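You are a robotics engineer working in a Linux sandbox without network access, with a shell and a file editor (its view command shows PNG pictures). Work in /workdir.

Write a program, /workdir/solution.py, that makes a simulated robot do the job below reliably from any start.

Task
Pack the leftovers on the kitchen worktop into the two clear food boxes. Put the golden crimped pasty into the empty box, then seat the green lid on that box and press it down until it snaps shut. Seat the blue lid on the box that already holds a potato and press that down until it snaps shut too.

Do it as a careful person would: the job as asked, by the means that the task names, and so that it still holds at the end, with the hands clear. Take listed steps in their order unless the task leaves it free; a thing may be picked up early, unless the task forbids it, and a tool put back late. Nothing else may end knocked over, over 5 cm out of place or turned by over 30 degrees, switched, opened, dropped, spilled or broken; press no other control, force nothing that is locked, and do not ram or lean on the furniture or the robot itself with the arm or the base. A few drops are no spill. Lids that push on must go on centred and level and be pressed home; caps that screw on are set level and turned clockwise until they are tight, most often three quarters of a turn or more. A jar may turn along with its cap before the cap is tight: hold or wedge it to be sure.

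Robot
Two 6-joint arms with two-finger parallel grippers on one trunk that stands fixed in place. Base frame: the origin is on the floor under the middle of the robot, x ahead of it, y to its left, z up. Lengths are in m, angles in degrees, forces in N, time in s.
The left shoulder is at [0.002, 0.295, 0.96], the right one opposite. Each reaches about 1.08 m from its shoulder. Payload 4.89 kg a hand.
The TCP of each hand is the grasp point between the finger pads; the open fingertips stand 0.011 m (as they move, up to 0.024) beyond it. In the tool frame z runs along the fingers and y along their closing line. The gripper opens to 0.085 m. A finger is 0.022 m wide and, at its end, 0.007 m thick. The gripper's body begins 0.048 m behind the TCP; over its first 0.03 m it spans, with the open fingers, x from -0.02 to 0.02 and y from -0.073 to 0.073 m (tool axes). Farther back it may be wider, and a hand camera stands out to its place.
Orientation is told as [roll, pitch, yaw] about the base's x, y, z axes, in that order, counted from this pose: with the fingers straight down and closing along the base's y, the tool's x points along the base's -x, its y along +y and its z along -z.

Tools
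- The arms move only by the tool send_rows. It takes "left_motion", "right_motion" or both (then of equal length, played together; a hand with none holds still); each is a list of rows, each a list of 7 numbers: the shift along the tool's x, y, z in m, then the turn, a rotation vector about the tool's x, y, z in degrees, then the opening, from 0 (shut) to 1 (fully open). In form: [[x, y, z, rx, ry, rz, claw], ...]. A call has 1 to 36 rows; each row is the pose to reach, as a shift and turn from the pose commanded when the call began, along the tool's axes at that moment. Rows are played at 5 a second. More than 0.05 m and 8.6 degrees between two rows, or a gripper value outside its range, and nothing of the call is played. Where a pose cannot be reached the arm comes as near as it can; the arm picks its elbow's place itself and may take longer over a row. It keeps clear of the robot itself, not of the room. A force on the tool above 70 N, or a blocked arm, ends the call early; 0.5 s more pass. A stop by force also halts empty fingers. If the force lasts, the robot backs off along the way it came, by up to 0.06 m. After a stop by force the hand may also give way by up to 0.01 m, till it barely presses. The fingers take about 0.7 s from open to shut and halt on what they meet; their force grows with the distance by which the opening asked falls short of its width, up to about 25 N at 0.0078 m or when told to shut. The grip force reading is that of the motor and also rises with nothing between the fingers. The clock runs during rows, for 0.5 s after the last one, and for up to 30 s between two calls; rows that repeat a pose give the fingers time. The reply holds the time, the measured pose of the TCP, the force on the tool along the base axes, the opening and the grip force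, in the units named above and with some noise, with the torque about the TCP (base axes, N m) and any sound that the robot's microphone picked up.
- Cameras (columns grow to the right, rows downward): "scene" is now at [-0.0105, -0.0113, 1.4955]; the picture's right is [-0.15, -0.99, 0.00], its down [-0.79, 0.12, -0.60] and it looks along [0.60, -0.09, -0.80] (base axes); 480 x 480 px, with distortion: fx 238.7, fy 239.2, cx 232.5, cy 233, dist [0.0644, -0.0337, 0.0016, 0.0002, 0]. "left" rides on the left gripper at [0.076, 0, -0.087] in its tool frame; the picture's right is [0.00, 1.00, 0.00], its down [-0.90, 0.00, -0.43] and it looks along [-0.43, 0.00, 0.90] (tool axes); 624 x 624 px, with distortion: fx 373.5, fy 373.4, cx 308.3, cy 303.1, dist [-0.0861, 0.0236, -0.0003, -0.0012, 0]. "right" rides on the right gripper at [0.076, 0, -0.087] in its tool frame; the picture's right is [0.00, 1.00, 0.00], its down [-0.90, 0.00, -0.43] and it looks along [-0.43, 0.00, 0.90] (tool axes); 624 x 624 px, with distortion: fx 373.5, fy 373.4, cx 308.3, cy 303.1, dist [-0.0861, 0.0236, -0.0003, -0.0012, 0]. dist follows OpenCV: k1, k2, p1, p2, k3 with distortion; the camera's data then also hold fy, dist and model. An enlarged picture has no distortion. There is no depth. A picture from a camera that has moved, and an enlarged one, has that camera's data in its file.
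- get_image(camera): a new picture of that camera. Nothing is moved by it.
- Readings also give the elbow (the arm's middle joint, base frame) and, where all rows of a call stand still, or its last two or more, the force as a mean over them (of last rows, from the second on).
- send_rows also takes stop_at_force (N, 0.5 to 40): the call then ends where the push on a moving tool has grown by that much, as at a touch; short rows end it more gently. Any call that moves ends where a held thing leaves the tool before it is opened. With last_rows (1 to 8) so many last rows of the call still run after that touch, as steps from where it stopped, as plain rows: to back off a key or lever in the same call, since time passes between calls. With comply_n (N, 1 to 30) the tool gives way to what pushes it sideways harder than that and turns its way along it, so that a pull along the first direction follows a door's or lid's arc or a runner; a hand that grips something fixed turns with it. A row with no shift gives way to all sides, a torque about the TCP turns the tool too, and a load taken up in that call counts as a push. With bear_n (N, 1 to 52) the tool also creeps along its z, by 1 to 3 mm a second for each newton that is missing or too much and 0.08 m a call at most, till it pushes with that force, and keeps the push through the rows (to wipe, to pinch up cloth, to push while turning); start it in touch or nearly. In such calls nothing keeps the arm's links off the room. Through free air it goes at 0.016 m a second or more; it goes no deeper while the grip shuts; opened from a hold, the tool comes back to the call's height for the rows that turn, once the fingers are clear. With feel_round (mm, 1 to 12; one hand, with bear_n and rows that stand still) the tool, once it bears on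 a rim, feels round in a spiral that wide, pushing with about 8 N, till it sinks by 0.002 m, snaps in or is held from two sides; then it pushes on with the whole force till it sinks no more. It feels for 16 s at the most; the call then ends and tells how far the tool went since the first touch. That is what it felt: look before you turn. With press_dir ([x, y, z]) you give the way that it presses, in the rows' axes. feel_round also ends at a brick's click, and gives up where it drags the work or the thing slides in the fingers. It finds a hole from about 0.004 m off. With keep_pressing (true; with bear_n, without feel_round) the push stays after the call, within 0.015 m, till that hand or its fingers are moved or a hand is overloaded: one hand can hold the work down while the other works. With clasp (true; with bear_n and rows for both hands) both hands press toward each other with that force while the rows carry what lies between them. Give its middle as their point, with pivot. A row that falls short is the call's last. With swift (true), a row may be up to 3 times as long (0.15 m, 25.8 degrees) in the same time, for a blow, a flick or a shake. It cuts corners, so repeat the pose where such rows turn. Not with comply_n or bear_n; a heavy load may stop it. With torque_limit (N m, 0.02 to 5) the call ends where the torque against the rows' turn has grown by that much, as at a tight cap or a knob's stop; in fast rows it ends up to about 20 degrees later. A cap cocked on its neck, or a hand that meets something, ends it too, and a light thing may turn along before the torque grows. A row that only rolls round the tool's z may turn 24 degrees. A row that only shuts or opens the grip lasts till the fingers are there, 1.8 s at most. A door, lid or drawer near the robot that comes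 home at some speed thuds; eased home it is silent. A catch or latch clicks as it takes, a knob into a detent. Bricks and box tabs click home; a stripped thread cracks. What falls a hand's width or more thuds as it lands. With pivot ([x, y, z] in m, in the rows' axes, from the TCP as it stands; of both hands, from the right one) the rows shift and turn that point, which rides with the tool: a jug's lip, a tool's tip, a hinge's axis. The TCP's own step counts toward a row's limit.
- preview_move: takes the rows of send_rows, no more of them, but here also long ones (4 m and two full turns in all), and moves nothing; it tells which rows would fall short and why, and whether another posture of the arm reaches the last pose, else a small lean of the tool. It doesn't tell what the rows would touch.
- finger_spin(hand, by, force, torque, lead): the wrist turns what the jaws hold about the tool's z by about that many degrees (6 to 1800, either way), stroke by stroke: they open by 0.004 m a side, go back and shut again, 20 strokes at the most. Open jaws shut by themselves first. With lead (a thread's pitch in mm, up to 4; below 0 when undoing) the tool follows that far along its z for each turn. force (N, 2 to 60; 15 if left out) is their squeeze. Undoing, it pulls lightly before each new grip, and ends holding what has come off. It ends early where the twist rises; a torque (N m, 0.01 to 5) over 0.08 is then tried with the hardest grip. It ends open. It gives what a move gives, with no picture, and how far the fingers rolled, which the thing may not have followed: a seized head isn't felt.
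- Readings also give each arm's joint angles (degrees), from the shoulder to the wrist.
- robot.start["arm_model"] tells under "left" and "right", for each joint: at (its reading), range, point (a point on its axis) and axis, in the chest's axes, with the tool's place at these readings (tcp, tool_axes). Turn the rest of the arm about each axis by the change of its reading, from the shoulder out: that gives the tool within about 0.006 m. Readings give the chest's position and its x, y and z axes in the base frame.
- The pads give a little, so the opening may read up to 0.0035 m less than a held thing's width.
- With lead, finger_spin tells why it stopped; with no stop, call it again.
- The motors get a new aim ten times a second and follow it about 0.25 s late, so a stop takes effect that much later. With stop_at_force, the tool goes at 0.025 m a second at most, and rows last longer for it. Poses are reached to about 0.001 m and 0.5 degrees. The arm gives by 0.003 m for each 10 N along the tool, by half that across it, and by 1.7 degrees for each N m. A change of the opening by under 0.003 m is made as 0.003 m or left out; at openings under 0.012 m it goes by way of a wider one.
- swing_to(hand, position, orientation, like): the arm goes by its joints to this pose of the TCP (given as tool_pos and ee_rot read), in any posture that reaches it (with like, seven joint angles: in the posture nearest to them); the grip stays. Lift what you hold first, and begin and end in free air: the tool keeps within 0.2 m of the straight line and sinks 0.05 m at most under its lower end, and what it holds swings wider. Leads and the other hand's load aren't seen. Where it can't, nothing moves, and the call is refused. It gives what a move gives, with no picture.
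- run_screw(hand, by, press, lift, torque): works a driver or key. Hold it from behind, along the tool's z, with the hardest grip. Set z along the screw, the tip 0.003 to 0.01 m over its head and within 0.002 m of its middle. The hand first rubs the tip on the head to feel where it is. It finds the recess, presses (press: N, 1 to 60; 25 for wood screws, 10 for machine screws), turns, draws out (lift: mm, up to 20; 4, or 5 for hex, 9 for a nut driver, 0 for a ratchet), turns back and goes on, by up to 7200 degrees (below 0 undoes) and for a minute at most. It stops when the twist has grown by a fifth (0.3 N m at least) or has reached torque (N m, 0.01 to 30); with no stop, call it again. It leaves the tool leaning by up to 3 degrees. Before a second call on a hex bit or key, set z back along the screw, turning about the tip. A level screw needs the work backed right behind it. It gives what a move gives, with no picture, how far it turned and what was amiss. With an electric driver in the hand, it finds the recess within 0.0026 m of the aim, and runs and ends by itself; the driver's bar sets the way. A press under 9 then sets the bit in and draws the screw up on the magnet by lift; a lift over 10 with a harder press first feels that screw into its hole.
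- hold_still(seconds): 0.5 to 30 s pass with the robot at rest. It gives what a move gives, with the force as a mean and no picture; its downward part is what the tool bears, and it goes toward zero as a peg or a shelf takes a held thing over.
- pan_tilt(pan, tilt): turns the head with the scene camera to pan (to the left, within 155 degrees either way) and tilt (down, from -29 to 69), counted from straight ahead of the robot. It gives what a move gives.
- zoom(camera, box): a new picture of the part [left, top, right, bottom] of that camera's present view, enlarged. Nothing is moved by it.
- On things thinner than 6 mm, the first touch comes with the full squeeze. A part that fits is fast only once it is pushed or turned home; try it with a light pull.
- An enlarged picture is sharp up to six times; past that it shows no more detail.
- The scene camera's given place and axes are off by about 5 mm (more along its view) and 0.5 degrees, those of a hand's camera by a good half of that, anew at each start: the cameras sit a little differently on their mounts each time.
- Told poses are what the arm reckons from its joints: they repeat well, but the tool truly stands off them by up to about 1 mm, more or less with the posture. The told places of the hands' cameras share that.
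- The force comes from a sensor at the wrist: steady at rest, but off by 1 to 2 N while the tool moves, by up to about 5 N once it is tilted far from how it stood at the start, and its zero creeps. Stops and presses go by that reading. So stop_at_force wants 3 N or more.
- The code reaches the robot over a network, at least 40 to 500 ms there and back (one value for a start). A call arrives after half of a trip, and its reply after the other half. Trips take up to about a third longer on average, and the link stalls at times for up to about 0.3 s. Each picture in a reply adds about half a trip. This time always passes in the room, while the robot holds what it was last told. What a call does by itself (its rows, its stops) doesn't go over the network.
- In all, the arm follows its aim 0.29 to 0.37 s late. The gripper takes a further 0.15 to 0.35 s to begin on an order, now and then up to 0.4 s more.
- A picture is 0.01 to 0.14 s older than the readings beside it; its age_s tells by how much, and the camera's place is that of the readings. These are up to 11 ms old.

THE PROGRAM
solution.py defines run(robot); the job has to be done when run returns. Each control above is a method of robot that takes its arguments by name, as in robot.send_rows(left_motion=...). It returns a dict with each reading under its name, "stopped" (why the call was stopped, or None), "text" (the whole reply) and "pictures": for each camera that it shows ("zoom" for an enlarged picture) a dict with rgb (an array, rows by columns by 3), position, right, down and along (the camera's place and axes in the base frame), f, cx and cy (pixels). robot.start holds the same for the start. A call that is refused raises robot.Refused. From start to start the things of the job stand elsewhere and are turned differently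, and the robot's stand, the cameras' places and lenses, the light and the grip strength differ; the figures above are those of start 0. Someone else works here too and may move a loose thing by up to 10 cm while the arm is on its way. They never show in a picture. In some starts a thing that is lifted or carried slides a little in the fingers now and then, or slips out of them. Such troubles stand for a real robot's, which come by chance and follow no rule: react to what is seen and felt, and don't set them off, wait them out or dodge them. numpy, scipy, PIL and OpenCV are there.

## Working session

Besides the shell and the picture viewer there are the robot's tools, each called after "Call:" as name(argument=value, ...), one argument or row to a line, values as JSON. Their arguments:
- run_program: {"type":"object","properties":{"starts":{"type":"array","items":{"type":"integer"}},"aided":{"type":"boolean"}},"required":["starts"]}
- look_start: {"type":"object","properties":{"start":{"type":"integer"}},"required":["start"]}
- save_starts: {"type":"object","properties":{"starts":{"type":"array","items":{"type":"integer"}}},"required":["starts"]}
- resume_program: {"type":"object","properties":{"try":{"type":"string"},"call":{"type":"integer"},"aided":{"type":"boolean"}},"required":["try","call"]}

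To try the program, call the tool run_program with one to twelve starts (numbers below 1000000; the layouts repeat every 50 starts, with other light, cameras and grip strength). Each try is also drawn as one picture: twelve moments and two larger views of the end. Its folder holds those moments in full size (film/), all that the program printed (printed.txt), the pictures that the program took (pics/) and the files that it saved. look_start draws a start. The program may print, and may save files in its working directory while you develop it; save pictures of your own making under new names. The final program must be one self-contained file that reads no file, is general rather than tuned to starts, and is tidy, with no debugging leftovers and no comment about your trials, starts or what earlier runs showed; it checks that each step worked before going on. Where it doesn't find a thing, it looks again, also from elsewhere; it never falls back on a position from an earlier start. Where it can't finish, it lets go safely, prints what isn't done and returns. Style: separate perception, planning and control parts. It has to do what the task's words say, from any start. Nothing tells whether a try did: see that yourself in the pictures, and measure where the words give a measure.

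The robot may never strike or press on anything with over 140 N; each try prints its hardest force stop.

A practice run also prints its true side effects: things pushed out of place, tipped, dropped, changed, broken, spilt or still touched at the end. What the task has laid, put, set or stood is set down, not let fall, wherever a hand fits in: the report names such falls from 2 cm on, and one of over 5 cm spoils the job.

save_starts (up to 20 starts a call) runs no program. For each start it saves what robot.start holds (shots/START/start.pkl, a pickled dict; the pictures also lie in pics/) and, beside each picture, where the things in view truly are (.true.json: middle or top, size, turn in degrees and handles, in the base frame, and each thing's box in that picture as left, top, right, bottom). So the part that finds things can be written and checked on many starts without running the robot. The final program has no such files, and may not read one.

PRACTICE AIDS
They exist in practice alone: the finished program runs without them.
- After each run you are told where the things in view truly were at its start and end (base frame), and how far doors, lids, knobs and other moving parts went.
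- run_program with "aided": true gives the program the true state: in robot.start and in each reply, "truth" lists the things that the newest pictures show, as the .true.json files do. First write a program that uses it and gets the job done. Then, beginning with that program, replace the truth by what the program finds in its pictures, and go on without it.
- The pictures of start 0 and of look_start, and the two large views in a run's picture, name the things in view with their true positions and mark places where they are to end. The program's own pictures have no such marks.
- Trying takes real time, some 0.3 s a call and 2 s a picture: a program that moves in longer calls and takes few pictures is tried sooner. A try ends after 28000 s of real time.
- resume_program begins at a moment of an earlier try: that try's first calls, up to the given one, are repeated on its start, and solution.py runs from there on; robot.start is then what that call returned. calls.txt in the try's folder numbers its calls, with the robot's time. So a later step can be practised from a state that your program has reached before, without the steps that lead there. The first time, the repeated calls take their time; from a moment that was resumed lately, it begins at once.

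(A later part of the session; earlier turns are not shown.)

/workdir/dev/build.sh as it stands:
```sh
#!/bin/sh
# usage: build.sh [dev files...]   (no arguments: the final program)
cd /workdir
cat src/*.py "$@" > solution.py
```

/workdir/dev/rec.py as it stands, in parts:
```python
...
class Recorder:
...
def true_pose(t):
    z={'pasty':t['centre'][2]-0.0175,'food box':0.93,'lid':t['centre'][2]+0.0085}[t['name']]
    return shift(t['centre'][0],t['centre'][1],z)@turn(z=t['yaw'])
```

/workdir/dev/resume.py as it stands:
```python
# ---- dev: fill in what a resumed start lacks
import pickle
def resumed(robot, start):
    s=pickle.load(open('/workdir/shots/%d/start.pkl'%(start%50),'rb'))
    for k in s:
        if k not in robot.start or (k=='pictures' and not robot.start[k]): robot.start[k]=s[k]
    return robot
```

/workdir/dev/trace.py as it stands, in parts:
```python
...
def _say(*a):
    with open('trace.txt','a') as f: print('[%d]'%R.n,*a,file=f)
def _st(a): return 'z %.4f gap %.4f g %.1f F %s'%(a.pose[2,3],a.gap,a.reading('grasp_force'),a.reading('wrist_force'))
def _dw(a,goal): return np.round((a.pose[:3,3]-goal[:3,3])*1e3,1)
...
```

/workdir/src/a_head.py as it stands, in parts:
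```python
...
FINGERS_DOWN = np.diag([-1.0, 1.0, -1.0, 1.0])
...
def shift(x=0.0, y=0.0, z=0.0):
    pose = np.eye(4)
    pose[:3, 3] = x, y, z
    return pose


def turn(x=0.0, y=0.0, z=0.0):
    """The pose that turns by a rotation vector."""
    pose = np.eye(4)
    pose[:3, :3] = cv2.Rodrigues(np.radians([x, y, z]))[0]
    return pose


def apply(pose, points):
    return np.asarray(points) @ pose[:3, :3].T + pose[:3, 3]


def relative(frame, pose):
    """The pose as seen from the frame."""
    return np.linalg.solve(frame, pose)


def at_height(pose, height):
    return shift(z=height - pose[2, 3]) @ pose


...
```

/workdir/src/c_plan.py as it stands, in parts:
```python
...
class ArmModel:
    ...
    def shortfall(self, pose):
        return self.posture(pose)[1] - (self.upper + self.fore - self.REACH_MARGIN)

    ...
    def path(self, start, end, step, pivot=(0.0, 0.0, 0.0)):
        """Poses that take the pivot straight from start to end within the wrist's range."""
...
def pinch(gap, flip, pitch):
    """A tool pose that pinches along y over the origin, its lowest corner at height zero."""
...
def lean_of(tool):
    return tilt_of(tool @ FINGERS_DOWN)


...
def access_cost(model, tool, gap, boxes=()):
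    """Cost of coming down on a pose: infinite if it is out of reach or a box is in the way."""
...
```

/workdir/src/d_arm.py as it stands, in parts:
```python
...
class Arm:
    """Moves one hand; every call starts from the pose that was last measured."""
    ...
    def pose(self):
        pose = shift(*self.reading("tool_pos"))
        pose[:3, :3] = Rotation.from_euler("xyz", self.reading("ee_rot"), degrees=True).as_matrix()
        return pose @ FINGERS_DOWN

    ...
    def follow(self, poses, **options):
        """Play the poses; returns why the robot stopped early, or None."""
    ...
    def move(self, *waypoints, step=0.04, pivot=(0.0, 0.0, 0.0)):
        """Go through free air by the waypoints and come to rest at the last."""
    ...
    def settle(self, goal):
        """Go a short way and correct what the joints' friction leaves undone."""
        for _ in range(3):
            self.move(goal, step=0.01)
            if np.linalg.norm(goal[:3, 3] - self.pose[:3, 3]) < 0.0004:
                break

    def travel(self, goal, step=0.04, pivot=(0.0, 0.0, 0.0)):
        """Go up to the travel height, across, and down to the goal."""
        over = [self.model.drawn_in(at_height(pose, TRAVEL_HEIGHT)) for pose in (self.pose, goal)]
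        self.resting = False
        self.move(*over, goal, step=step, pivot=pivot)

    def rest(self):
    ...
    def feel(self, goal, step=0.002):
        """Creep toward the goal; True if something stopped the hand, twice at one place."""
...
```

```bash
cd /workdir && grep RESULT runs/024_start7/trace.txt
```

```text
[9] RESULT 0 1.7 0 3 3 z0 1.0223 [0. 0. 0.] 0.0s z 1.0223 gap 0.0120 g 17.0 F [0.7 0.3 2.2] [([0.441, 0.135, 0.96], -90.0, 0), ([0.44, 0.137, 0.995], -90.0, 4)] stopped in row 4 (right hand): the force on the tool changed by as much as was asked; the commanded pose now lies on the row's line, as far along as the tool got ["right joints allow a turn about the tool's z of: [210.0, -130.0]", "stopped in row 4 (right hand): the force on the tool changed by as much as was asked; the commanded pose now lies on the row's line, as far along as the tool got"]
[16] RESULT 1.7 0 0 3 3 z0 1.0287 [-0.8  1.3 -8.9] 4.7s z 1.0198 gap 0.0120 g 16.7 F [0.4 0.2 1.1] [([0.441, 0.136, 0.96], -90.0, 0), ([0.441, 0.137, 0.991], -90.0, 1)] stopped in row 2 (right hand): it sank and bears again, or is held from two sides; the commanded pose is now the measured one ["right joints allow a turn about the tool's z of: [210.0, -130.0]", 'the right tool went since the first touch: [-0.0008, 0.0011, -0.0085]', 'stopped in row 2 (right hand): it sank and bears again, or is held from two sides; the commanded pose is now the measured one']
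[24] RESULT -1.7 -1.7 0 3 3 z0 1.0258 [ 0.5  1.  -5.4] 5.5s z 1.0204 gap 0.0120 g 16.9 F [ 0.9 -0.2  0.9] [([0.44, 0.136, 0.96], -90.0, 0), ([0.44, 0.136, 0.993], -90.0, 3)] stopped in row 2 (right hand): it sank and bears again, or is held from two sides; the commanded pose is now the measured one ["right joints allow a turn about the tool's z of: [210.0, -130.0]", 'the right tool went since the first touch: [0.0006, 0.0011, -0.005]', 'stopped in row 2 (right hand): it sank and bears again, or is held from two sides; the commanded pose is now the measured one']
[33] RESULT 2.5 0 0 3 4 z0 1.0281 [-0.7  0.2 -8.3] 4.6s z 1.0198 gap 0.0120 g 16.9 F [0.3 0.3 1.1] [([0.441, 0.137, 0.96], -90.0, 0), ([0.441, 0.137, 0.991], -90.0, 1)] stopped in row 2 (right hand): it sank and bears again, or is held from two sides; the commanded pose is now the measured one ["right joints allow a turn about the tool's z of: [210.0, -130.0]", 'the right tool went since the first touch: [-0.0006, 0.0002, -0.0083]', 'stopped in row 2 (right hand): it sank and bears again, or is held from two sides; the commanded pose is now the measured one']
[40] RESULT 0 -2.3 0 3 4 z0 1.0349 [ -0.1   1.9 -15. ] 5.5s z 1.0199 gap 0.0120 g 17.1 F [0.9 0.9 0.8] [([0.44, 0.137, 0.96], -90.0, 0), ([0.44, 0.137, 0.992], -90.0, 1)] stopped in row 2 (right hand): it sank and bears again, or is held from two sides; the commanded pose is now the measured one ["right joints allow a turn about the tool's z of: [210.0, -130.0]", 'the right tool went since the first touch: [-0.0001, 0.0016, -0.0149]', 'stopped in row 2 (right hand): it sank and bears again, or is held from two sides; the commanded pose is now the measured one']
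[49] RESULT 0 0 1.5 3 4 z0 1.0219 [0. 0. 0.] 0.0s z 1.0219 gap 0.0120 g 17.5 F [ 0.4  0.  -0.3] [([0.441, 0.136, 0.96], -91.0, 0), ([0.44, 0.136, 0.996], -92.0, 5)] stopped in row 4 (right hand): the force on the tool changed by as much as was asked; the commanded pose now lies on the row's line, as far along as the tool got ["right joints allow a turn about the tool's z of: [210.0, -130.0]", "stopped in row 4 (right hand): the force on the tool changed by as much as was asked; the commanded pose now lies on the row's line, as far along as the tool got"]
[57] RESULT -2.5 0 0 2 4 z0 1.0209 [0. 0. 0.] 0.0s z 1.0209 gap 0.0000 g 0.0 F [0.5 0.3 0.6] [([0.441, 0.136, 0.96], -91.0, 0), ([0.433, 0.135, 0.995], -91.0, 10)] stopped in row 4 (right hand): the force on the tool changed by as much as was asked; the commanded pose now lies on the row's line, as far along as the tool got ["right joints allow a turn about the tool's z of: [210.0, -130.0]", "stopped in row 4 (right hand): the force on the tool changed by as much as was asked; the commanded pose now lies on the row's line, as far along as the tool got"]
[64] RESULT 1.7 1.7 -1 6 4 z0 1.0211 [0. 0. 0.] 0.0s z 1.0211 gap 0.0000 g 0.0 F [0.7 0.4 1.4] [([0.441, 0.136, 0.96], -91.0, 0), ([0.433, 0.135, 0.995], -91.0, 10)] stopped in row 4 (right hand): the force on the tool changed by as much as was asked; the commanded pose now lies on the row's line, as far along as the tool got ["right joints allow a turn about the tool's z of: [210.0, -130.0]", "stopped in row 4 (right hand): the force on the tool changed by as much as was asked; the commanded pose now lies on the row's line, as far along as the tool got"]
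[70] RESULT -2 1.7 0 6 4 z0 1.0209 [0. 0. 0.] 0.0s z 1.0209 gap 0.0000 g 18.6 F [-0.1  0.1  1.5] [([0.441, 0.136, 0.96], -91.0, 0), ([0.434, 0.135, 0.995], -91.0, 10)] stopped in row 3 (right hand): the force on the tool changed by as much as was asked; the commanded pose now lies on the row's line, as far along as the tool got ["right joints allow a turn about the tool's z of: [210.0, -130.0]", "stopped in row 3 (right hand): the force on the tool changed by as much as was asked; the commanded pose now lies on the row's line, as far along as the tool got"]
```

```bash
cd /workdir && cat > dev/e4.py <<'EOF'
def run(robot):
    global R
    robot=R=Recorder(resumed(robot,7))
    a=[Arm(robot,s) for s in('left','right')]; a=min(a,key=lambda a:a.gap); a.opening=0.0
    top=shift(-.0005,.0012)@at_height(a.pose,1.040)
    def T():
        robot.get_image(camera=a.side)
        return [(t['centre'],t['yaw'],t['tilt']) for t in robot.truth if t['name'] in('lid','food box') and abs(t['centre'][1]-.135)<.03]
    tr=T(); base=top
    for dx,dy,yaw in [(0,0,0),(0,1.7,0),(1.7,0,0),(-1.5,-1.5,0),(2.5,0,0),(0,-2.3,0),(0,0,1.2),(1.7,1.7,-.7),(-1.7,0,0),(-1.7,1.7,0),(0,2.5,.5),(-2.5,0,0),(0,3.5,0),(3.5,0,0)]:
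        p=shift(dx/1e3,dy/1e3)@base@turn(z=yaw)
        a.settle(p)
        seat=at_height(p,1.0195)
        t0=a.reply['t']
        a.move(shift(z=.0085)@seat,step=.002)
        n=32; part=np.arange(1,n+1)/n
        rad=np.interp(part,[0,.15,.8,1],[.0005,.0015,.0027,0]); ang=part*2*np.pi*3.2
        st=a.follow([shift(r*np.cos(w),r*np.sin(w),.008-.0035*q)@seat for r,w,q in zip(rad,ang,part)])
        s1=_st(a)
        a.feel(shift(z=-.004)@seat); p0=a.pose
        t1=a.reply['t']; tr=T()
        _say('RESULT',dx,dy,yaw,st,s1,'->',np.round((a.pose[:3,3]-seat[:3,3])*1e3,1),'%.1fs'%(t1-t0),_st(a),tr)
        if a.gap<.005: break
        a.move(at_height(a.pose,1.040),step=.005)
        base=shift(*(np.array(tr[0][0])-[.441,.135,0])[:2])@top@turn(z=-(tr[0][1]+90))
EOF
dev/build.sh dev/rec.py dev/trace.py dev/resume.py dev/e4.py
```

```text
(no output)
```

Call:
resume_program(
  try="021_start7",
  call=104,
  aided=true,
)

```text
start 7: the program ran to its end; ended at 327 s after 68 calls; force stops 0; side effects: food box/cap is still touched; picture: runs/025_start7/film.png
truly, at the start (base frame, m): pasty middle [0.629, 0.164, 0.947], turned -34.0 degrees; food box middle [0.667, -0.043, 0.96], turned 6.0 degrees; food box middle [0.441, 0.135, 0.96], turned -90.0 degrees; lid middle [0.451, 0.305, 0.948], turned -90.0 degrees; baking potato middle [0.441, 0.135, 0.959], turned -90.0 degrees; baking potato middle [0.631, 0.355, 0.954], turned -90.0 degrees; lid middle [0.43, -0.205, 0.948], turned -90.0 degrees; pressure cooker lid catch middle [0.627, 0.615, 1.181], slid to 0.0 (shut 0.0, open 0.02); dial middle [0.811, 0.304, 0.978], turned to 0.0 degrees (shut 0.0, open 355.0); kitchen timer middle [0.811, 0.304, 0.947], turned -90.0 degrees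; pressure cooker stop button middle [0.652, 0.599, 0.995], slid to -0.0 (shut 0.0, open 0.003); top north units drawer middle [0.603, 0.131, 0.805], slid to 0.0 (shut 0.0, open 0.475)
truly, at the end (base frame, m): food box middle [0.666, -0.047, 0.96], turned 6.0 degrees; food box middle [0.443, 0.132, 0.96], turned -91.0 degrees; lid middle [0.436, 0.132, 0.996], turned -92.0 degrees; top north units drawer middle [0.603, 0.131, 0.805], slid to 0.0 (shut 0.0, open 0.475); lid middle [0.666, -0.047, 0.989], turned -174.0 degrees; baking potato middle [0.631, 0.355, 0.954], turned -90.0 degrees; second cooker-side wall cupboard cupboard door middle [0.685, 0.124, 1.678], turned to 0.0 degrees (shut 0.0, open 94.0); second north units drawer middle [0.603, 0.131, 0.655], slid to 0.0 (shut 0.0, open 0.475)
truly, parts that move: pressure cooker lid catch slides from 0 (shut) to 20 (open) mm: 0 at the start, 0 to 0 on the way, 0 at the end; dial turns from 0 (shut) to 355 (open) degrees: 0 at the start, 0 to 0 on the way, 0 at the end; pressure cooker stop button slides from 0 (shut) to 3 (open) mm: -0 at the start, -0 to -0 on the way, -0 at the end; top north units drawer slides from 0 (shut) to 475 (open) mm: 0 at the start, 0 to 0 on the way, 0 at the end; second cooker-side wall cupboard cupboard door turns from 0 (shut) to 94 (open) degrees: 0 at the start, 0 to 0 on the way, 0 at the end; second north units drawer slides from 0 (shut) to 475 (open) mm: 0 at the start, 0 to 0 on the way, 0 at the end
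```

```bash
cd /workdir && grep RESULT runs/025_start7/trace.txt
```

```text
[9] RESULT 0 0 0 None z 1.0243 gap 0.0120 g 17.1 F [-0.1 -0.4  0.1] -> [-0.6 -0.   0.1] 12.2s z 1.0196 gap 0.0120 g 17.5 F [0.7 0.1 1.2] [([0.44, 0.135, 0.96], -90.0, 0), ([0.439, 0.136, 0.991], -90.0, 0)]
[18] RESULT 0 1.7 0 None z 1.0240 gap 0.0120 g 17.0 F [ 1.  -0.1 -0.1] -> [0.4 0.3 0. ] 12.1s z 1.0195 gap 0.0120 g 17.3 F [0.1 0.1 1.8] [([0.439, 0.137, 0.96], -90.0, 0), ([0.439, 0.137, 0.991], -90.0, 0)]
[27] RESULT 1.7 0 0 None z 1.0235 gap 0.0120 g 16.8 F [ 0.4 -0.4  0. ] -> [-0.3  0.1  0.1] 12.1s z 1.0196 gap 0.0120 g 17.5 F [0.6 0.1 0.7] [([0.439, 0.137, 0.96], -90.0, 0), ([0.439, 0.137, 0.991], -90.0, 1)]
[35] RESULT -1.5 -1.5 0 None z 1.0239 gap 0.0120 g 16.9 F [ 1.  -1.1 -0.2] -> [0.4 0.5 0.6] 12.1s z 1.0201 gap 0.0120 g 17.3 F [0.8 0.2 0.9] [([0.437, 0.136, 0.96], -90.0, 0), ([0.437, 0.136, 0.992], -90.0, 2)]
[42] RESULT 2.5 0 0 None z 1.0227 gap 0.0120 g 17.7 F [-0.2 -0.3 -0.5] -> [ 0.3 -0.3  0. ] 12.2s z 1.0195 gap 0.0120 g 16.6 F [ 0.6 -0.8  0.7] [([0.439, 0.136, 0.96], -90.0, 0), ([0.439, 0.136, 0.991], -90.0, 0)]
[52] RESULT 0 -2.3 0 None z 1.0253 gap 0.0120 g 17.4 F [ 0.6 -1.4  2.8] -> [-0.5  0.5  0.7] 14.1s z 1.0202 gap 0.0120 g 17.4 F [0.4 0.6 0.3] [([0.437, 0.134, 0.96], -90.0, 0), ([0.437, 0.134, 0.992], -90.0, 2)]
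[59] RESULT 0 0 1.2 None z 1.0242 gap 0.0120 g 17.2 F [ 0.2 -0.8  0.8] -> [ 0.2 -0.1  2.5] 11.8s z 1.0220 gap 0.0120 g 17.7 F [0.4 0.2 0.8] [([0.44, 0.132, 0.96], -92.0, 0), ([0.436, 0.133, 0.997], -92.0, 6)]
[68] RESULT 1.7 1.7 -0.7 None z 1.0235 gap 0.0120 g 17.2 F [ 1.   0.  -0.1] -> [-0.6 -0.1  1.4] 12.3s z 1.0209 gap 0.0000 g 18.5 F [0.1 0.4 1.4] [([0.443, 0.132, 0.96], -91.0, 0), ([0.436, 0.132, 0.996], -92.0, 10)]
```

```bash
cd /workdir && cat > dev/e4.py <<'EOF'
def run(robot):
    global R
    robot=R=Recorder(resumed(robot,7))
    a=[Arm(robot,s) for s in('left','right')]; a=min(a,key=lambda a:a.gap); a.opening=0.0
    top=shift(-.0005,.0012)@at_height(a.pose,1.0195)
    seat0=shift(.441,.135,.9993)@turn(z=90); hold=relative(seat0,top)
    def T():
        robot.get_image(camera=a.side)
        return [(t['centre'],t['yaw'],t['tilt']) for t in robot.truth if t['name'] in('lid','food box') and abs(t['centre'][1]-.135)<.05]
    tr=T()
    hinge=shift(0,.046,-.017)
    for dx,dy,yaw,far in [(0,0,0,7),(1.7,0,0,7),(0,2.5,0,7),(-1.7,-2.5,0,7),(0,0,1.5,7),(1.5,1.5,-1.5,7),(3,0,0,60),(-3,0,1,60),(4,2,-1,60),(-5,-2,0,60),(2.7,0,0,7),(-2.7,0,0,7)]:
        seat=shift(*tr[0][0][:2],.9993)@turn(z=tr[0][1]+180)@shift(dx/1e3,dy/1e3)@turn(z=yaw)
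        P=lambda off,roll,d: seat@shift(y=off/1e3,z=.0084-d/1e3)@hinge@turn(x=-roll)@np.linalg.inv(hinge)@hold
        t0=a.reply['t']
        a.settle(P(far,9,-13))
        t1=a.feel(P(far,9,3)); s0=_dw(a,P(far,9,3))
        a.move(P(-4,9,3),step=.002); s1=_st(a); tr1=T()
        a.move(P(-3.2,9,3),P(-3.2,6,3),P(-3.2,3,3),P(-3.2,0,3),step=.002)
        a.feel(P(-3.2,0,12)); t2=a.reply['t']; tr=T()
        _say('RESULT',dx,dy,yaw,far,t1,s0,s1[26:],tr1,'->',_dw(a,P(-3.2,0,8.4)),'%.1fs'%(t2-t0),tr)
        if a.gap<.005: break
        a.move(at_height(a.pose,1.040),step=.005)
EOF
dev/build.sh dev/rec.py dev/trace.py dev/resume.py dev/e4.py
```

```text
(no output)
```

Call:
resume_program(
  try="021_start7",
  call=104,
  aided=true,
)

```text
start 7: the program ran to its end; ended at 390 s after 130 calls; force stops 0; side effects: food box was pushed out of place; food box/cap is still touched; picture: runs/026_start7/film.png
truly, at the start (base frame, m): pasty middle [0.629, 0.164, 0.947], turned -34.0 degrees; food box middle [0.667, -0.043, 0.96], turned 6.0 degrees; food box middle [0.441, 0.135, 0.96], turned -90.0 degrees; lid middle [0.451, 0.305, 0.948], turned -90.0 degrees; baking potato middle [0.441, 0.135, 0.959], turned -90.0 degrees; baking potato middle [0.631, 0.355, 0.954], turned -90.0 degrees; lid middle [0.43, -0.205, 0.948], turned -90.0 degrees; pressure cooker lid catch middle [0.627, 0.615, 1.181], slid to 0.0 (shut 0.0, open 0.02); dial middle [0.811, 0.304, 0.978], turned to 0.0 degrees (shut 0.0, open 355.0); kitchen timer middle [0.811, 0.304, 0.947], turned -90.0 degrees; pressure cooker stop button middle [0.652, 0.599, 0.995], slid to -0.0 (shut 0.0, open 0.003); top north units drawer middle [0.603, 0.131, 0.805], slid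 to 0.0 (shut 0.0, open 0.475)
truly, at the end (base frame, m): food box middle [0.666, -0.047, 0.96], turned 6.0 degrees; food box middle [0.492, 0.119, 0.96], turned -98.0 degrees; lid middle [0.483, 0.121, 0.996], turned -99.0 degrees; top north units drawer middle [0.603, 0.131, 0.805], slid to 0.0 (shut 0.0, open 0.475); lid middle [0.666, -0.047, 0.989], turned -174.0 degrees; baking potato middle [0.631, 0.355, 0.954], turned -90.0 degrees; second north units drawer middle [0.603, 0.131, 0.655], slid to 0.0 (shut 0.0, open 0.475); second cooker-side wall cupboard cupboard door middle [0.685, 0.124, 1.678], turned to 0.0 degrees (shut 0.0, open 94.0); dial middle [0.811, 0.304, 0.978], turned to 0.0 degrees (shut 0.0, open 355.0); kitchen timer middle [0.811, 0.304, 0.947], turned -90.0 degrees
truly, parts that move: pressure cooker lid catch slides from 0 (shut) to 20 (open) mm: 0 at the start, 0 to 0 on the way, 0 at the end; dial turns from 0 (shut) to 355 (open) degrees: 0 at the start, 0 to 0 on the way, 0 at the end; pressure cooker stop button slides from 0 (shut) to 3 (open) mm: -0 at the start, -0 to -0 on the way, -0 at the end; top north units drawer slides from 0 (shut) to 475 (open) mm: 0 at the start, 0 to 0 on the way, 0 at the end; second cooker-side wall cupboard cupboard door turns from 0 (shut) to 94 (open) degrees: 0 at the start, 0 to 0 on the way, 0 at the end; second north units drawer slides from 0 (shut) to 475 (open) mm: 0 at the start, 0 to 0 on the way, 0 at the end
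```

```bash
cd /workdir && grep RESULT runs/026_start7/trace.txt
```

```text
[9] RESULT 0 0 0 7 False [ 0.  -0.1  0.3]  F [-0.8  1.   0.5] [([0.443, 0.135, 0.96], -90.0, 0), ([0.442, 0.135, 1.003], -90.0, 9)] -> [-0.3 -0.2  0.1] 10.5s [([0.443, 0.135, 0.96], -90.0, 0), ([0.443, 0.135, 0.991], -90.0, 0)]
[20] RESULT 1.7 0 0 7 False [-0.4 -0.7  0.9]  F [-0.2  0.8 -0.3] [([0.446, 0.136, 0.96], -90.0, 0), ([0.444, 0.137, 1.004], -90.0, 11)] -> [0.4 0.2 0.5] 13.5s [([0.446, 0.137, 0.96], -90.0, 0), ([0.446, 0.137, 0.992], -90.0, 1)]
[31] RESULT 0 2.5 0 7 False [ 0.6 -0.2 -0.5]  F [-0.3  1.5 -0.4] [([0.445, 0.137, 0.96], -90.0, 0), ([0.443, 0.137, 1.004], -90.0, 10)] -> [0.5 0.2 0.4] 12.7s [([0.446, 0.137, 0.96], -90.0, 0), ([0.446, 0.137, 0.992], -90.0, 1)]
[42] RESULT -1.7 -2.5 0 7 False [ 0.1  0.  -0.6]  F [-0.9  1.3 -0.6] [([0.45, 0.135, 0.96], -90.0, 0), ([0.449, 0.136, 1.004], -90.0, 10)] -> [-0.1  0.2  0.3] 12.9s [([0.451, 0.136, 0.96], -90.0, 0), ([0.45, 0.136, 0.991], -90.0, 1)]
[53] RESULT 0 0 1.5 7 False [-0.3 -0.5 -0. ]  F [-0.7  0.9 -0.6] [([0.453, 0.135, 0.96], -89.0, 0), ([0.451, 0.135, 1.003], -89.0, 10)] -> [0.5 0.4 0.3] 13.1s [([0.454, 0.136, 0.96], -89.0, 0), ([0.454, 0.137, 0.991], -89.0, 1)]
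[66] RESULT 1.5 1.5 -1.5 7 False [ 0.3 -0.5  0.7]  F [-0.6  0.8 -0.6] [([0.455, 0.137, 0.96], -90.0, 0), ([0.453, 0.138, 1.004], -91.0, 11)] -> [-0.2  0.3  1.5] 15.6s [([0.455, 0.137, 0.96], -91.0, 0), ([0.455, 0.138, 0.994], -91.0, 4)]
[77] RESULT 3 0 0 60 False [-0.4 -0.1 -0.2]  F [-1.7  1.4  3.3] [([0.463, 0.138, 0.96], -87.0, 0), ([0.456, 0.139, 1.006], -92.0, 13)] -> [0.7 0.2 6.5] 18.7s [([0.462, 0.138, 0.96], -87.0, 0), ([0.458, 0.14, 1.0], -91.0, 9)]
[88] RESULT -3 0 1 60 False [-0.8 -0.4 -0. ]  F [-1.2  0.8  0.5] [([0.469, 0.132, 0.96], -91.0, 0), ([0.463, 0.135, 1.005], -87.0, 15)] -> [0.1 0.5 7.4] 18.6s [([0.469, 0.133, 0.96], -91.0, 0), ([0.465, 0.136, 1.003], -86.0, 10)]
[98] RESULT 4 2 -1 60 False [ 0.1  0.3 -0. ]  F [-0.6  1.  -0.8] [([0.472, 0.133, 0.96], -92.0, 0), ([0.468, 0.137, 1.007], -93.0, 18)] -> [-0.6 -0.2  6.7] 17.4s [([0.472, 0.133, 0.96], -92.0, 0), ([0.469, 0.137, 1.001], -91.0, 10)]
[107] RESULT -5 -2 0 60 False [-0.6 -0.2  0.6]  F [-1.4  0.9  1.7] [([0.482, 0.126, 0.96], -98.0, 0), ([0.475, 0.129, 1.005], -92.0, 17)] -> [ 0.5 -0.3  7.2] 16.5s [([0.483, 0.125, 0.96], -98.0, 0), ([0.477, 0.129, 1.002], -91.0, 10)]
[118] RESULT 2.7 0 0 7 False [-0.1 -0.5 -0.1]  F [-0.9  0.9 -0.6] [([0.488, 0.125, 0.96], -98.0, 0), ([0.484, 0.128, 1.007], -98.0, 18)] -> [-0.1  0.2  6.9] 12.3s [([0.488, 0.124, 0.96], -98.0, 0), ([0.486, 0.129, 1.002], -97.0, 11)]
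[130] RESULT -2.7 0 0 7 False [-0.1  0.  -0.2]  F [-1.1  0.7 -0.5] [([0.492, 0.119, 0.96], -97.0, 0), ([0.488, 0.122, 1.006], -97.0, 17)] -> [-0.1  0.1  1.2] 14.4s [([0.492, 0.119, 0.96], -98.0, 0), ([0.483, 0.121, 0.996], -99.0, 11)]
```

```bash
cd /workdir && python3 - <<'EOF'
s=open('dev/e4.py').read()
i=s.index("    for dx,dy,yaw,far")
s=s[:i]+'''    for dx,dy,yaw in [(0,0,0),(1.7,1,0),(0,2.5,0),(-1.7,-2,0),(0,1,1.5),(1.5,1.5,-1.5),(-1.5,1.5,-1.5),(1.5,1,1.5),(0,2,2.5),(2.3,1,0),(-2.3,1,0),(3,1,0),(-3,1,0)]:
        seat=shift(*tr[0][0][:2],.9993)@turn(z=tr[0][1]+180)@shift(dx/1e3,dy/1e3)@turn(z=yaw)
        P=lambda off,roll,d: seat@shift(y=off/1e3,z=.0084-d/1e3)@hinge@turn(x=-roll)@np.linalg.inv(hinge)@hold
        t0=a.reply['t']
        a.settle(P(8,12,-11))
        t1=a.feel(P(8,12,3.5)); s0=_dw(a,P(8,12,3.5))
        a.move(P(-1,12,4),P(-3.5,12,7),step=.002); s1=_st(a); tr1=T()
        a.move(*[P(-2.9,r,7) for r in (10,8,6,4,2,0)],step=.002)
        a.feel(P(-2.9,0,12)); t2=a.reply['t']; tr=T()
        _say('RESULT',dx,dy,yaw,t1,s0,s1[26:],tr1,'->',_dw(a,P(-2.9,0,8.4)),'%.1fs'%(t2-t0),tr)
        if a.gap<.005 or tr[1][2]>5: break
        a.move(at_height(a.pose,1.040),step=.005)
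'''
open('dev/e4.py','w').write(s)
EOF
dev/build.sh dev/rec.py dev/trace.py dev/resume.py dev/e4.py
```

```text
(no output)
```

Call:
resume_program(
  try="021_start7",
  call=104,
  aided=true,
)

```text
start 7: the program crashed; ended at 280 s after 63 calls; force stops 0; side effects: food box/cap is still touched; picture: runs/027_start7/film.png
truly, at the start (base frame, m): pasty middle [0.629, 0.164, 0.947], turned -34.0 degrees; food box middle [0.667, -0.043, 0.96], turned 6.0 degrees; food box middle [0.441, 0.135, 0.96], turned -90.0 degrees; lid middle [0.451, 0.305, 0.948], turned -90.0 degrees; baking potato middle [0.441, 0.135, 0.959], turned -90.0 degrees; baking potato middle [0.631, 0.355, 0.954], turned -90.0 degrees; lid middle [0.43, -0.205, 0.948], turned -90.0 degrees; pressure cooker lid catch middle [0.627, 0.615, 1.181], slid to 0.0 (shut 0.0, open 0.02); dial middle [0.811, 0.304, 0.978], turned to 0.0 degrees (shut 0.0, open 355.0); kitchen timer middle [0.811, 0.304, 0.947], turned -90.0 degrees; pressure cooker stop button middle [0.652, 0.599, 0.995], slid to -0.0 (shut 0.0, open 0.003); top north units drawer middle [0.603, 0.131, 0.805], slid to 0.0 (shut 0.0, open 0.475)
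truly, at the end (base frame, m): food box middle [0.666, -0.047, 0.96], turned 6.0 degrees; food box middle [0.457, 0.135, 0.96], turned -86.0 degrees; lid middle [0.407, 0.134, 0.983], turned -92.0 degrees; baking potato middle [0.457, 0.135, 0.959], turned -86.0 degrees; top north units drawer middle [0.603, 0.131, 0.805], slid to 0.0 (shut 0.0, open 0.475); lid middle [0.666, -0.047, 0.989], turned -174.0 degrees; baking potato middle [0.631, 0.355, 0.954], turned -90.0 degrees; second cooker-side wall cupboard cupboard door middle [0.685, 0.124, 1.678], turned to 0.0 degrees (shut 0.0, open 94.0); second north units drawer middle [0.603, 0.131, 0.655], slid to 0.0 (shut 0.0, open 0.475); dial middle [0.811, 0.304, 0.978], turned to 0.0 degrees (shut 0.0, open 355.0); kitchen timer middle [0.811, 0.304, 0.947], turned -90.0 degrees
truly, parts that move: pressure cooker lid catch slides from 0 (shut) to 20 (open) mm: 0 at the start, 0 to 0 on the way, 0 at the end; dial turns from 0 (shut) to 355 (open) degrees: 0 at the start, 0 to 0 on the way, 0 at the end; pressure cooker stop button slides from 0 (shut) to 3 (open) mm: -0 at the start, -0 to -0 on the way, -0 at the end; top north units drawer slides from 0 (shut) to 475 (open) mm: 0 at the start, 0 to 0 on the way, 0 at the end; second cooker-side wall cupboard cupboard door turns from 0 (shut) to 94 (open) degrees: 0 at the start, 0 to 0 on the way, 0 at the end; second north units drawer slides from 0 (shut) to 475 (open) mm: 0 at the start, 0 to 0 on the way, 0 at the end
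  [63] STOP stopped in row 6 (right hand): the held thing left the tool; the commanded pose is now the
Traceback (most recent call last):
  File "solution.py", line 1040, in run
    a.move(*[P(-2.9,r,7) for r in (10,8,6,4,2,0)],step=.002)
    ~~~~~~^^^^^^^^^^^^^^^^^^^^^^^^^^^^^^^^^^^^^^^^^^^^^^^^^^
  File "solution.py", line 651, in move
    raise Setback(stopped)
<run_path>.Setback: stopped in row 6 (right hand): the held thing left the tool; the commanded pose is now the measured one
```

```bash
cd /workdir && grep RESULT runs/027_start7/trace.txt
```

```text
[11] RESULT 0 0 0 False [0.1 0.2 0.3]  F [-0.4  1.2  0. ] [([0.443, 0.135, 0.96], -90.0, 0), ([0.44, 0.135, 1.002], -90.0, 13)] -> [-0.1 -0.3  0.3] 13.1s [([0.443, 0.135, 0.96], -90.0, 0), ([0.443, 0.135, 0.991], -90.0, 1)]
[23] RESULT 1.7 1 0 False [0.1 0.2 0.7]  F [-0.4  1.5  0. ] [([0.444, 0.137, 0.96], -90.0, 0), ([0.442, 0.137, 1.002], -90.0, 13)] -> [ 0.   0.2 -0.1] 14.3s [([0.444, 0.137, 0.96], -90.0, 0), ([0.444, 0.137, 0.991], -90.0, 1)]
[34] RESULT 0 2.5 0 False [-0.  -0.1  0.4]  F [0.5 1.8 0. ] [([0.444, 0.137, 0.96], -90.0, 0), ([0.44, 0.137, 1.002], -90.0, 12)] -> [ 0.6 -0.   0.1] 13.0s [([0.444, 0.137, 0.96], -90.0, 0), ([0.444, 0.137, 0.991], -90.0, 1)]
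[43] RESULT -1.7 -2 0 False [-0.2  0.4 -1. ]  F [ 0.3  1.3 -0.6] [([0.448, 0.135, 0.96], -90.0, 0), ([0.446, 0.135, 1.002], -90.0, 12)] -> [0. 0. 0.] 10.7s [([0.448, 0.135, 0.96], -90.0, 0), ([0.448, 0.136, 0.991], -90.0, 1)]
[54] RESULT 0 1 1.5 False [-0.  -0.  -0.3]  F [-0.3  1.   0.4] [([0.449, 0.135, 0.96], -89.0, 0), ([0.447, 0.135, 1.003], -89.0, 12)] -> [-0.2 -0.5  0. ] 13.2s [([0.449, 0.135, 0.96], -89.0, 0), ([0.448, 0.135, 0.991], -89.0, 0)]
```

```bash
cd /workdir
cat > dev/e5.py <<'EOF'
def run(robot):
    global R
    robot=R=Recorder(robot)
    arms={s:Arm(robot,s) for s in('left','right')}
    t=[t for t in robot.start['truth'] if t['name']=='pasty'][0]
    p=true_pose(t)
    side=min(arms,key=lambda s:arms[s].model.shortfall(p@FINGERS_DOWN)); a=arms.pop(side); list(arms.values())[0].rest()
    def T():
        robot.get_image(camera=side); t=[t for t in robot.truth if t['name']=='pasty']; return t[0] if t else None
    for gap,force,ang in ((0,2,0),(0,3,0),(0,3,90),(.03,3,-90),(.03,3,0),(0,4,180)):
        for k in range(2):
            p=true_pose(t)
            g=min((p@shift(0,-.004,.035)@turn(z=y)@pinch(gap,0,pt) for y in range(0,360,15) for pt in range(-45,46,5)),key=lambda g:access_cost(a.model,g,gap))
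            a.opening=gap; a.travel(shift(z=.012)@g) if k==0 else a.move(shift(z=.006)@g); t=T()
        hit=a.feel(shift(z=-.015)@g,step=.001); z0=_dw(a,g)
        d=a.model.shoulder[:2]-p[:2,3]; d=apply(turn(z=ang),[*d/np.linalg.norm(d),0])*.03
        o=a.pose; goal=shift(*d)@o
        st=a.follow(a.model.path(o,goal,.003),bear_n=force,press_dir=[float(v) for v in -o[2,:3]])
        s=_st(a); t2=T()
        _say('RESULT',gap,force,ang,'lean %.0f'%lean_of(g),hit,z0,st,_dw(a,o),s,'pasty moved',np.round((np.array(t2['centre'])-t['centre'])*1e3),t2['yaw']-t['yaw'],t2['tilt'])
        a.move(shift(z=.02)@a.pose); t=T()
EOF
dev/build.sh dev/rec.py dev/trace.py dev/e5.py; python3 - <<'EOF'
import json,glob,numpy as np
for n in range(35):
    T={}
    for f in glob.glob('/workdir/shots/%d/pics/*.true.json'%n):
        d=json.load(open(f)); d=d if isinstance(d,list) else d.get('things',d)
        for t in d: T[(t['name'],tuple(t.get('centre',t.get('top',[]))))]=t
    P=[t for t in T.values() if t['name']=='pasty']
    if n in(13,19,30,4): print(n,[(t['name'],t['centre'][:2],t['yaw']) for t in T.values() if t['name'] in('pasty','food box','lid','baking potato','kitchen timer')])
EOF
```

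```text
4 [('pasty', [0.919, -0.053], 17.0), ('food box', [0.734, 0.015], 162.0), ('food box', [0.502, 0.104], -93.0), ('lid', [0.475, -0.235], -93.0), ('baking potato', [0.502, 0.104], -93.0), ('lid', [0.521, 0.273], -93.0)]
13 [('pasty', [1.017, -0.273], -102.0), ('food box', [0.874, -0.082], -132.0), ('food box', [0.943, 0.098], -132.0)]
19 [('pasty', [0.679, -0.009], 80.0), ('food box', [0.569, -0.041], -91.0), ('food box', [0.501, 0.14], -91.0), ('lid', [0.487, -0.2], -91.0), ('baking potato', [0.501, 0.14], -91.0), ('lid', [0.513, 0.31], -91.0), ('baking potato', [0.694, 0.357], -91.0)]
30 [('pasty', [0.953, 0.174], -125.0), ('food box', [0.705, -0.112], 158.0), ('food box', [0.515, 0.171], -88.0), ('baking potato', [0.515, 0.171], -88.0), ('lid', [0.518, -0.169], -88.0), ('lid', [0.519, 0.342], -88.0), ('baking potato', [0.696, 0.399], -88.0)]
```

Call:
run_program(
  starts=[13,30],
  aided=true,
)

```text
start 13: the program crashed; ended at 9 s after 2 calls; force stops 1, the hardest at 88 N; side effects: pan was pushed out of place; pan lid is still touched; picture: runs/028_start13/film.png
truly, at the start (base frame, m): pasty middle [1.017, -0.273, 0.947], turned -102.0 degrees; food box middle [0.874, -0.082, 0.96], turned -132.0 degrees; food box middle [0.943, 0.098, 0.96], turned -132.0 degrees; cooker front left knob middle [0.263, -0.543, 0.857], turned to 180.0 degrees (shut 180.0, open 0.0); cooker back left knob middle [0.194, -0.62, 0.857], turned to 180.0 degrees (shut 180.0, open 0.0)
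truly, at the end (base frame, m): pasty middle [1.152, -0.192, 0.947], turned -61.0 degrees; food box middle [0.874, -0.082, 0.96], turned -132.0 degrees; food box middle [0.943, 0.098, 0.96], turned -132.0 degrees; saucepan lid middle [1.048, -0.246, 1.045], turned 175.0 degrees; saucepan middle [0.964, -0.239, 0.979], turned 175.0 degrees; lid middle [0.708, -0.148, 0.948], turned -132.0 degrees; top north units drawer middle [1.06, -0.012, 0.805], slid to 0.0 (shut 0.0, open 0.475); baking potato middle [0.943, 0.098, 0.959], turned -132.0 degrees; dial middle [1.331, -0.023, 0.978], turned to 0.0 degrees (shut 0.0, open 355.0); kitchen timer middle [1.331, -0.023, 0.947], turned -132.0 degrees
truly, parts that move: cooker front left knob turns from 180 (shut) to 0 (open) degrees: 180 at the start, 180 to 180 on the way, 180 at the end; cooker back left knob turns from 180 (shut) to 0 (open) degrees: 180 at the start, 180 to 180 on the way, 180 at the end; top north units drawer slides from 0 (shut) to 475 (open) mm: 0 at the start, 0 to 0 on the way, 0 at the end; dial turns from 0 (shut) to 355 (open) degrees: 0 at the start, 0 to 0 on the way, 0 at the end
  [2] STOP stopped in row 27 (right hand): the force on the tool passed its limit at 88 N (the readin
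Traceback (most recent call last):
  File "solution.py", line 1028, in run
    a.opening=gap; a.travel(shift(z=.012)@g) if k==0 else a.move(shift(z=.006)@g); t=T()
                   ~~~~~~~~^^^^^^^^^^^^^^^^^
  File "solution.py", line 664, in travel
    self.move(*over, goal, step=step, pivot=pivot)
    ~~~~~~~~~^^^^^^^^^^^^^^^^^^^^^^^^^^^^^^^^^^^^^
  File "solution.py", line 651, in move
    raise Setback(stopped)
<run_path>.Setback: stopped in row 27 (right hand): the force on the tool passed its limit at 88 N (the readings are from after the stop); the commanded pose is now the measured one

start 30: the program ran to its end; ended at 82 s after 61 calls; force stops 0; side effects: none; picture: runs/028_start30/film.png
truly, at the start (base frame, m): pasty middle [0.953, 0.174, 0.947], turned -125.0 degrees; food box middle [0.705, -0.112, 0.96], turned 158.0 degrees; food box middle [0.515, 0.171, 0.96], turned -88.0 degrees; baking potato middle [0.515, 0.171, 0.959], turned -88.0 degrees; lid middle [0.518, -0.169, 0.948], turned -88.0 degrees; lid middle [0.519, 0.342, 0.948], turned -88.0 degrees; saucepan lid middle [0.723, -0.359, 1.045], turned -148.0 degrees; saucepan middle [0.653, -0.404, 0.979], turned -148.0 degrees; baking potato middle [0.696, 0.399, 0.954], turned -88.0 degrees
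truly, at the end (base frame, m): pasty middle [0.952, 0.185, 0.947], turned -128.0 degrees; food box middle [0.705, -0.112, 0.96], turned 158.0 degrees; food box middle [0.515, 0.171, 0.96], turned -88.0 degrees; dial middle [0.878, 0.356, 0.978], turned to 0.0 degrees (shut 0.0, open 355.0); kitchen timer middle [0.878, 0.356, 0.947], turned -88.0 degrees; baking potato middle [0.696, 0.399, 0.954], turned -88.0 degrees; top north units drawer middle [0.677, 0.174, 0.805], slid to 0.0 (shut 0.0, open 0.475); pressure cooker plug middle [1.023, 0.541, 1.13], turned -88.0 degrees; pressure cooker cord middle [0.998, 0.599, 0.975]
truly, parts that move: dial turns from 0 (shut) to 355 (open) degrees: 0 at the start, 0 to 0 on the way, 0 at the end; top north units drawer slides from 0 (shut) to 475 (open) mm: 0 at the start, 0 to 0 on the way, 0 at the end; second north units drawer slides from 0 (shut) to 475 (open) mm: 0 at the start, 0 to 0 on the way, 0 at the end
```

```bash
cd /workdir && grep -h RESULT runs/028_*/trace.txt
```

```text
[9] RESULT 0 2 0 lean 15 True [-0.4  0.2 -0.6] None [-28.6   7.5  -4.3] z 0.9863 gap 0.0000 g 28.0 F [ 0.4 -0.7  0.8] pasty moved [0. 0. 0.] 0.0 0
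[19] RESULT 0 3 0 lean 15 True [-0.6  0.1 -0.5] None [-28.3   8.   -6.2] z 0.9845 gap 0.0000 g 28.1 F [0.1 0.1 1.2] pasty moved [0. 0. 0.] 0.0 0
[29] RESULT 0 3 90 lean 15 True [ 0.1 -0.2 -0.4] None [ -7.6 -28.8  -3.6] z 0.9872 gap 0.0000 g 27.8 F [ 0.7 -0.1  0.4] pasty moved [0. 0. 0.] 0.0 0
[39] RESULT 0.03 3 -90 lean 15 True [ 0.1  0.2 -1.6] None [ 7.5 28.4  0.4] z 0.9895 gap 0.0304 g 1.2 F [-1.3 -1.6  3.1] pasty moved [ 3. 10.  0.] -1.0 0
[49] RESULT 0.03 3 0 lean 15 True [-0.3 -0.1 -1.9] None [-28.5   7.9  -2.6] z 0.9862 gap 0.0300 g 0.5 F [ 1.8 -0.7  2.3] pasty moved [-4.  1.  0.] -2.0 0
[59] RESULT 0 4 180 lean 15 True [-0.2 -0.2 -0.7] None [28.6 -8.  -5.8] z 0.9847 gap 0.0000 g 30.3 F [ 0.6 -0.5  0.1] pasty moved [0. 0. 0.] 0.0 0
```

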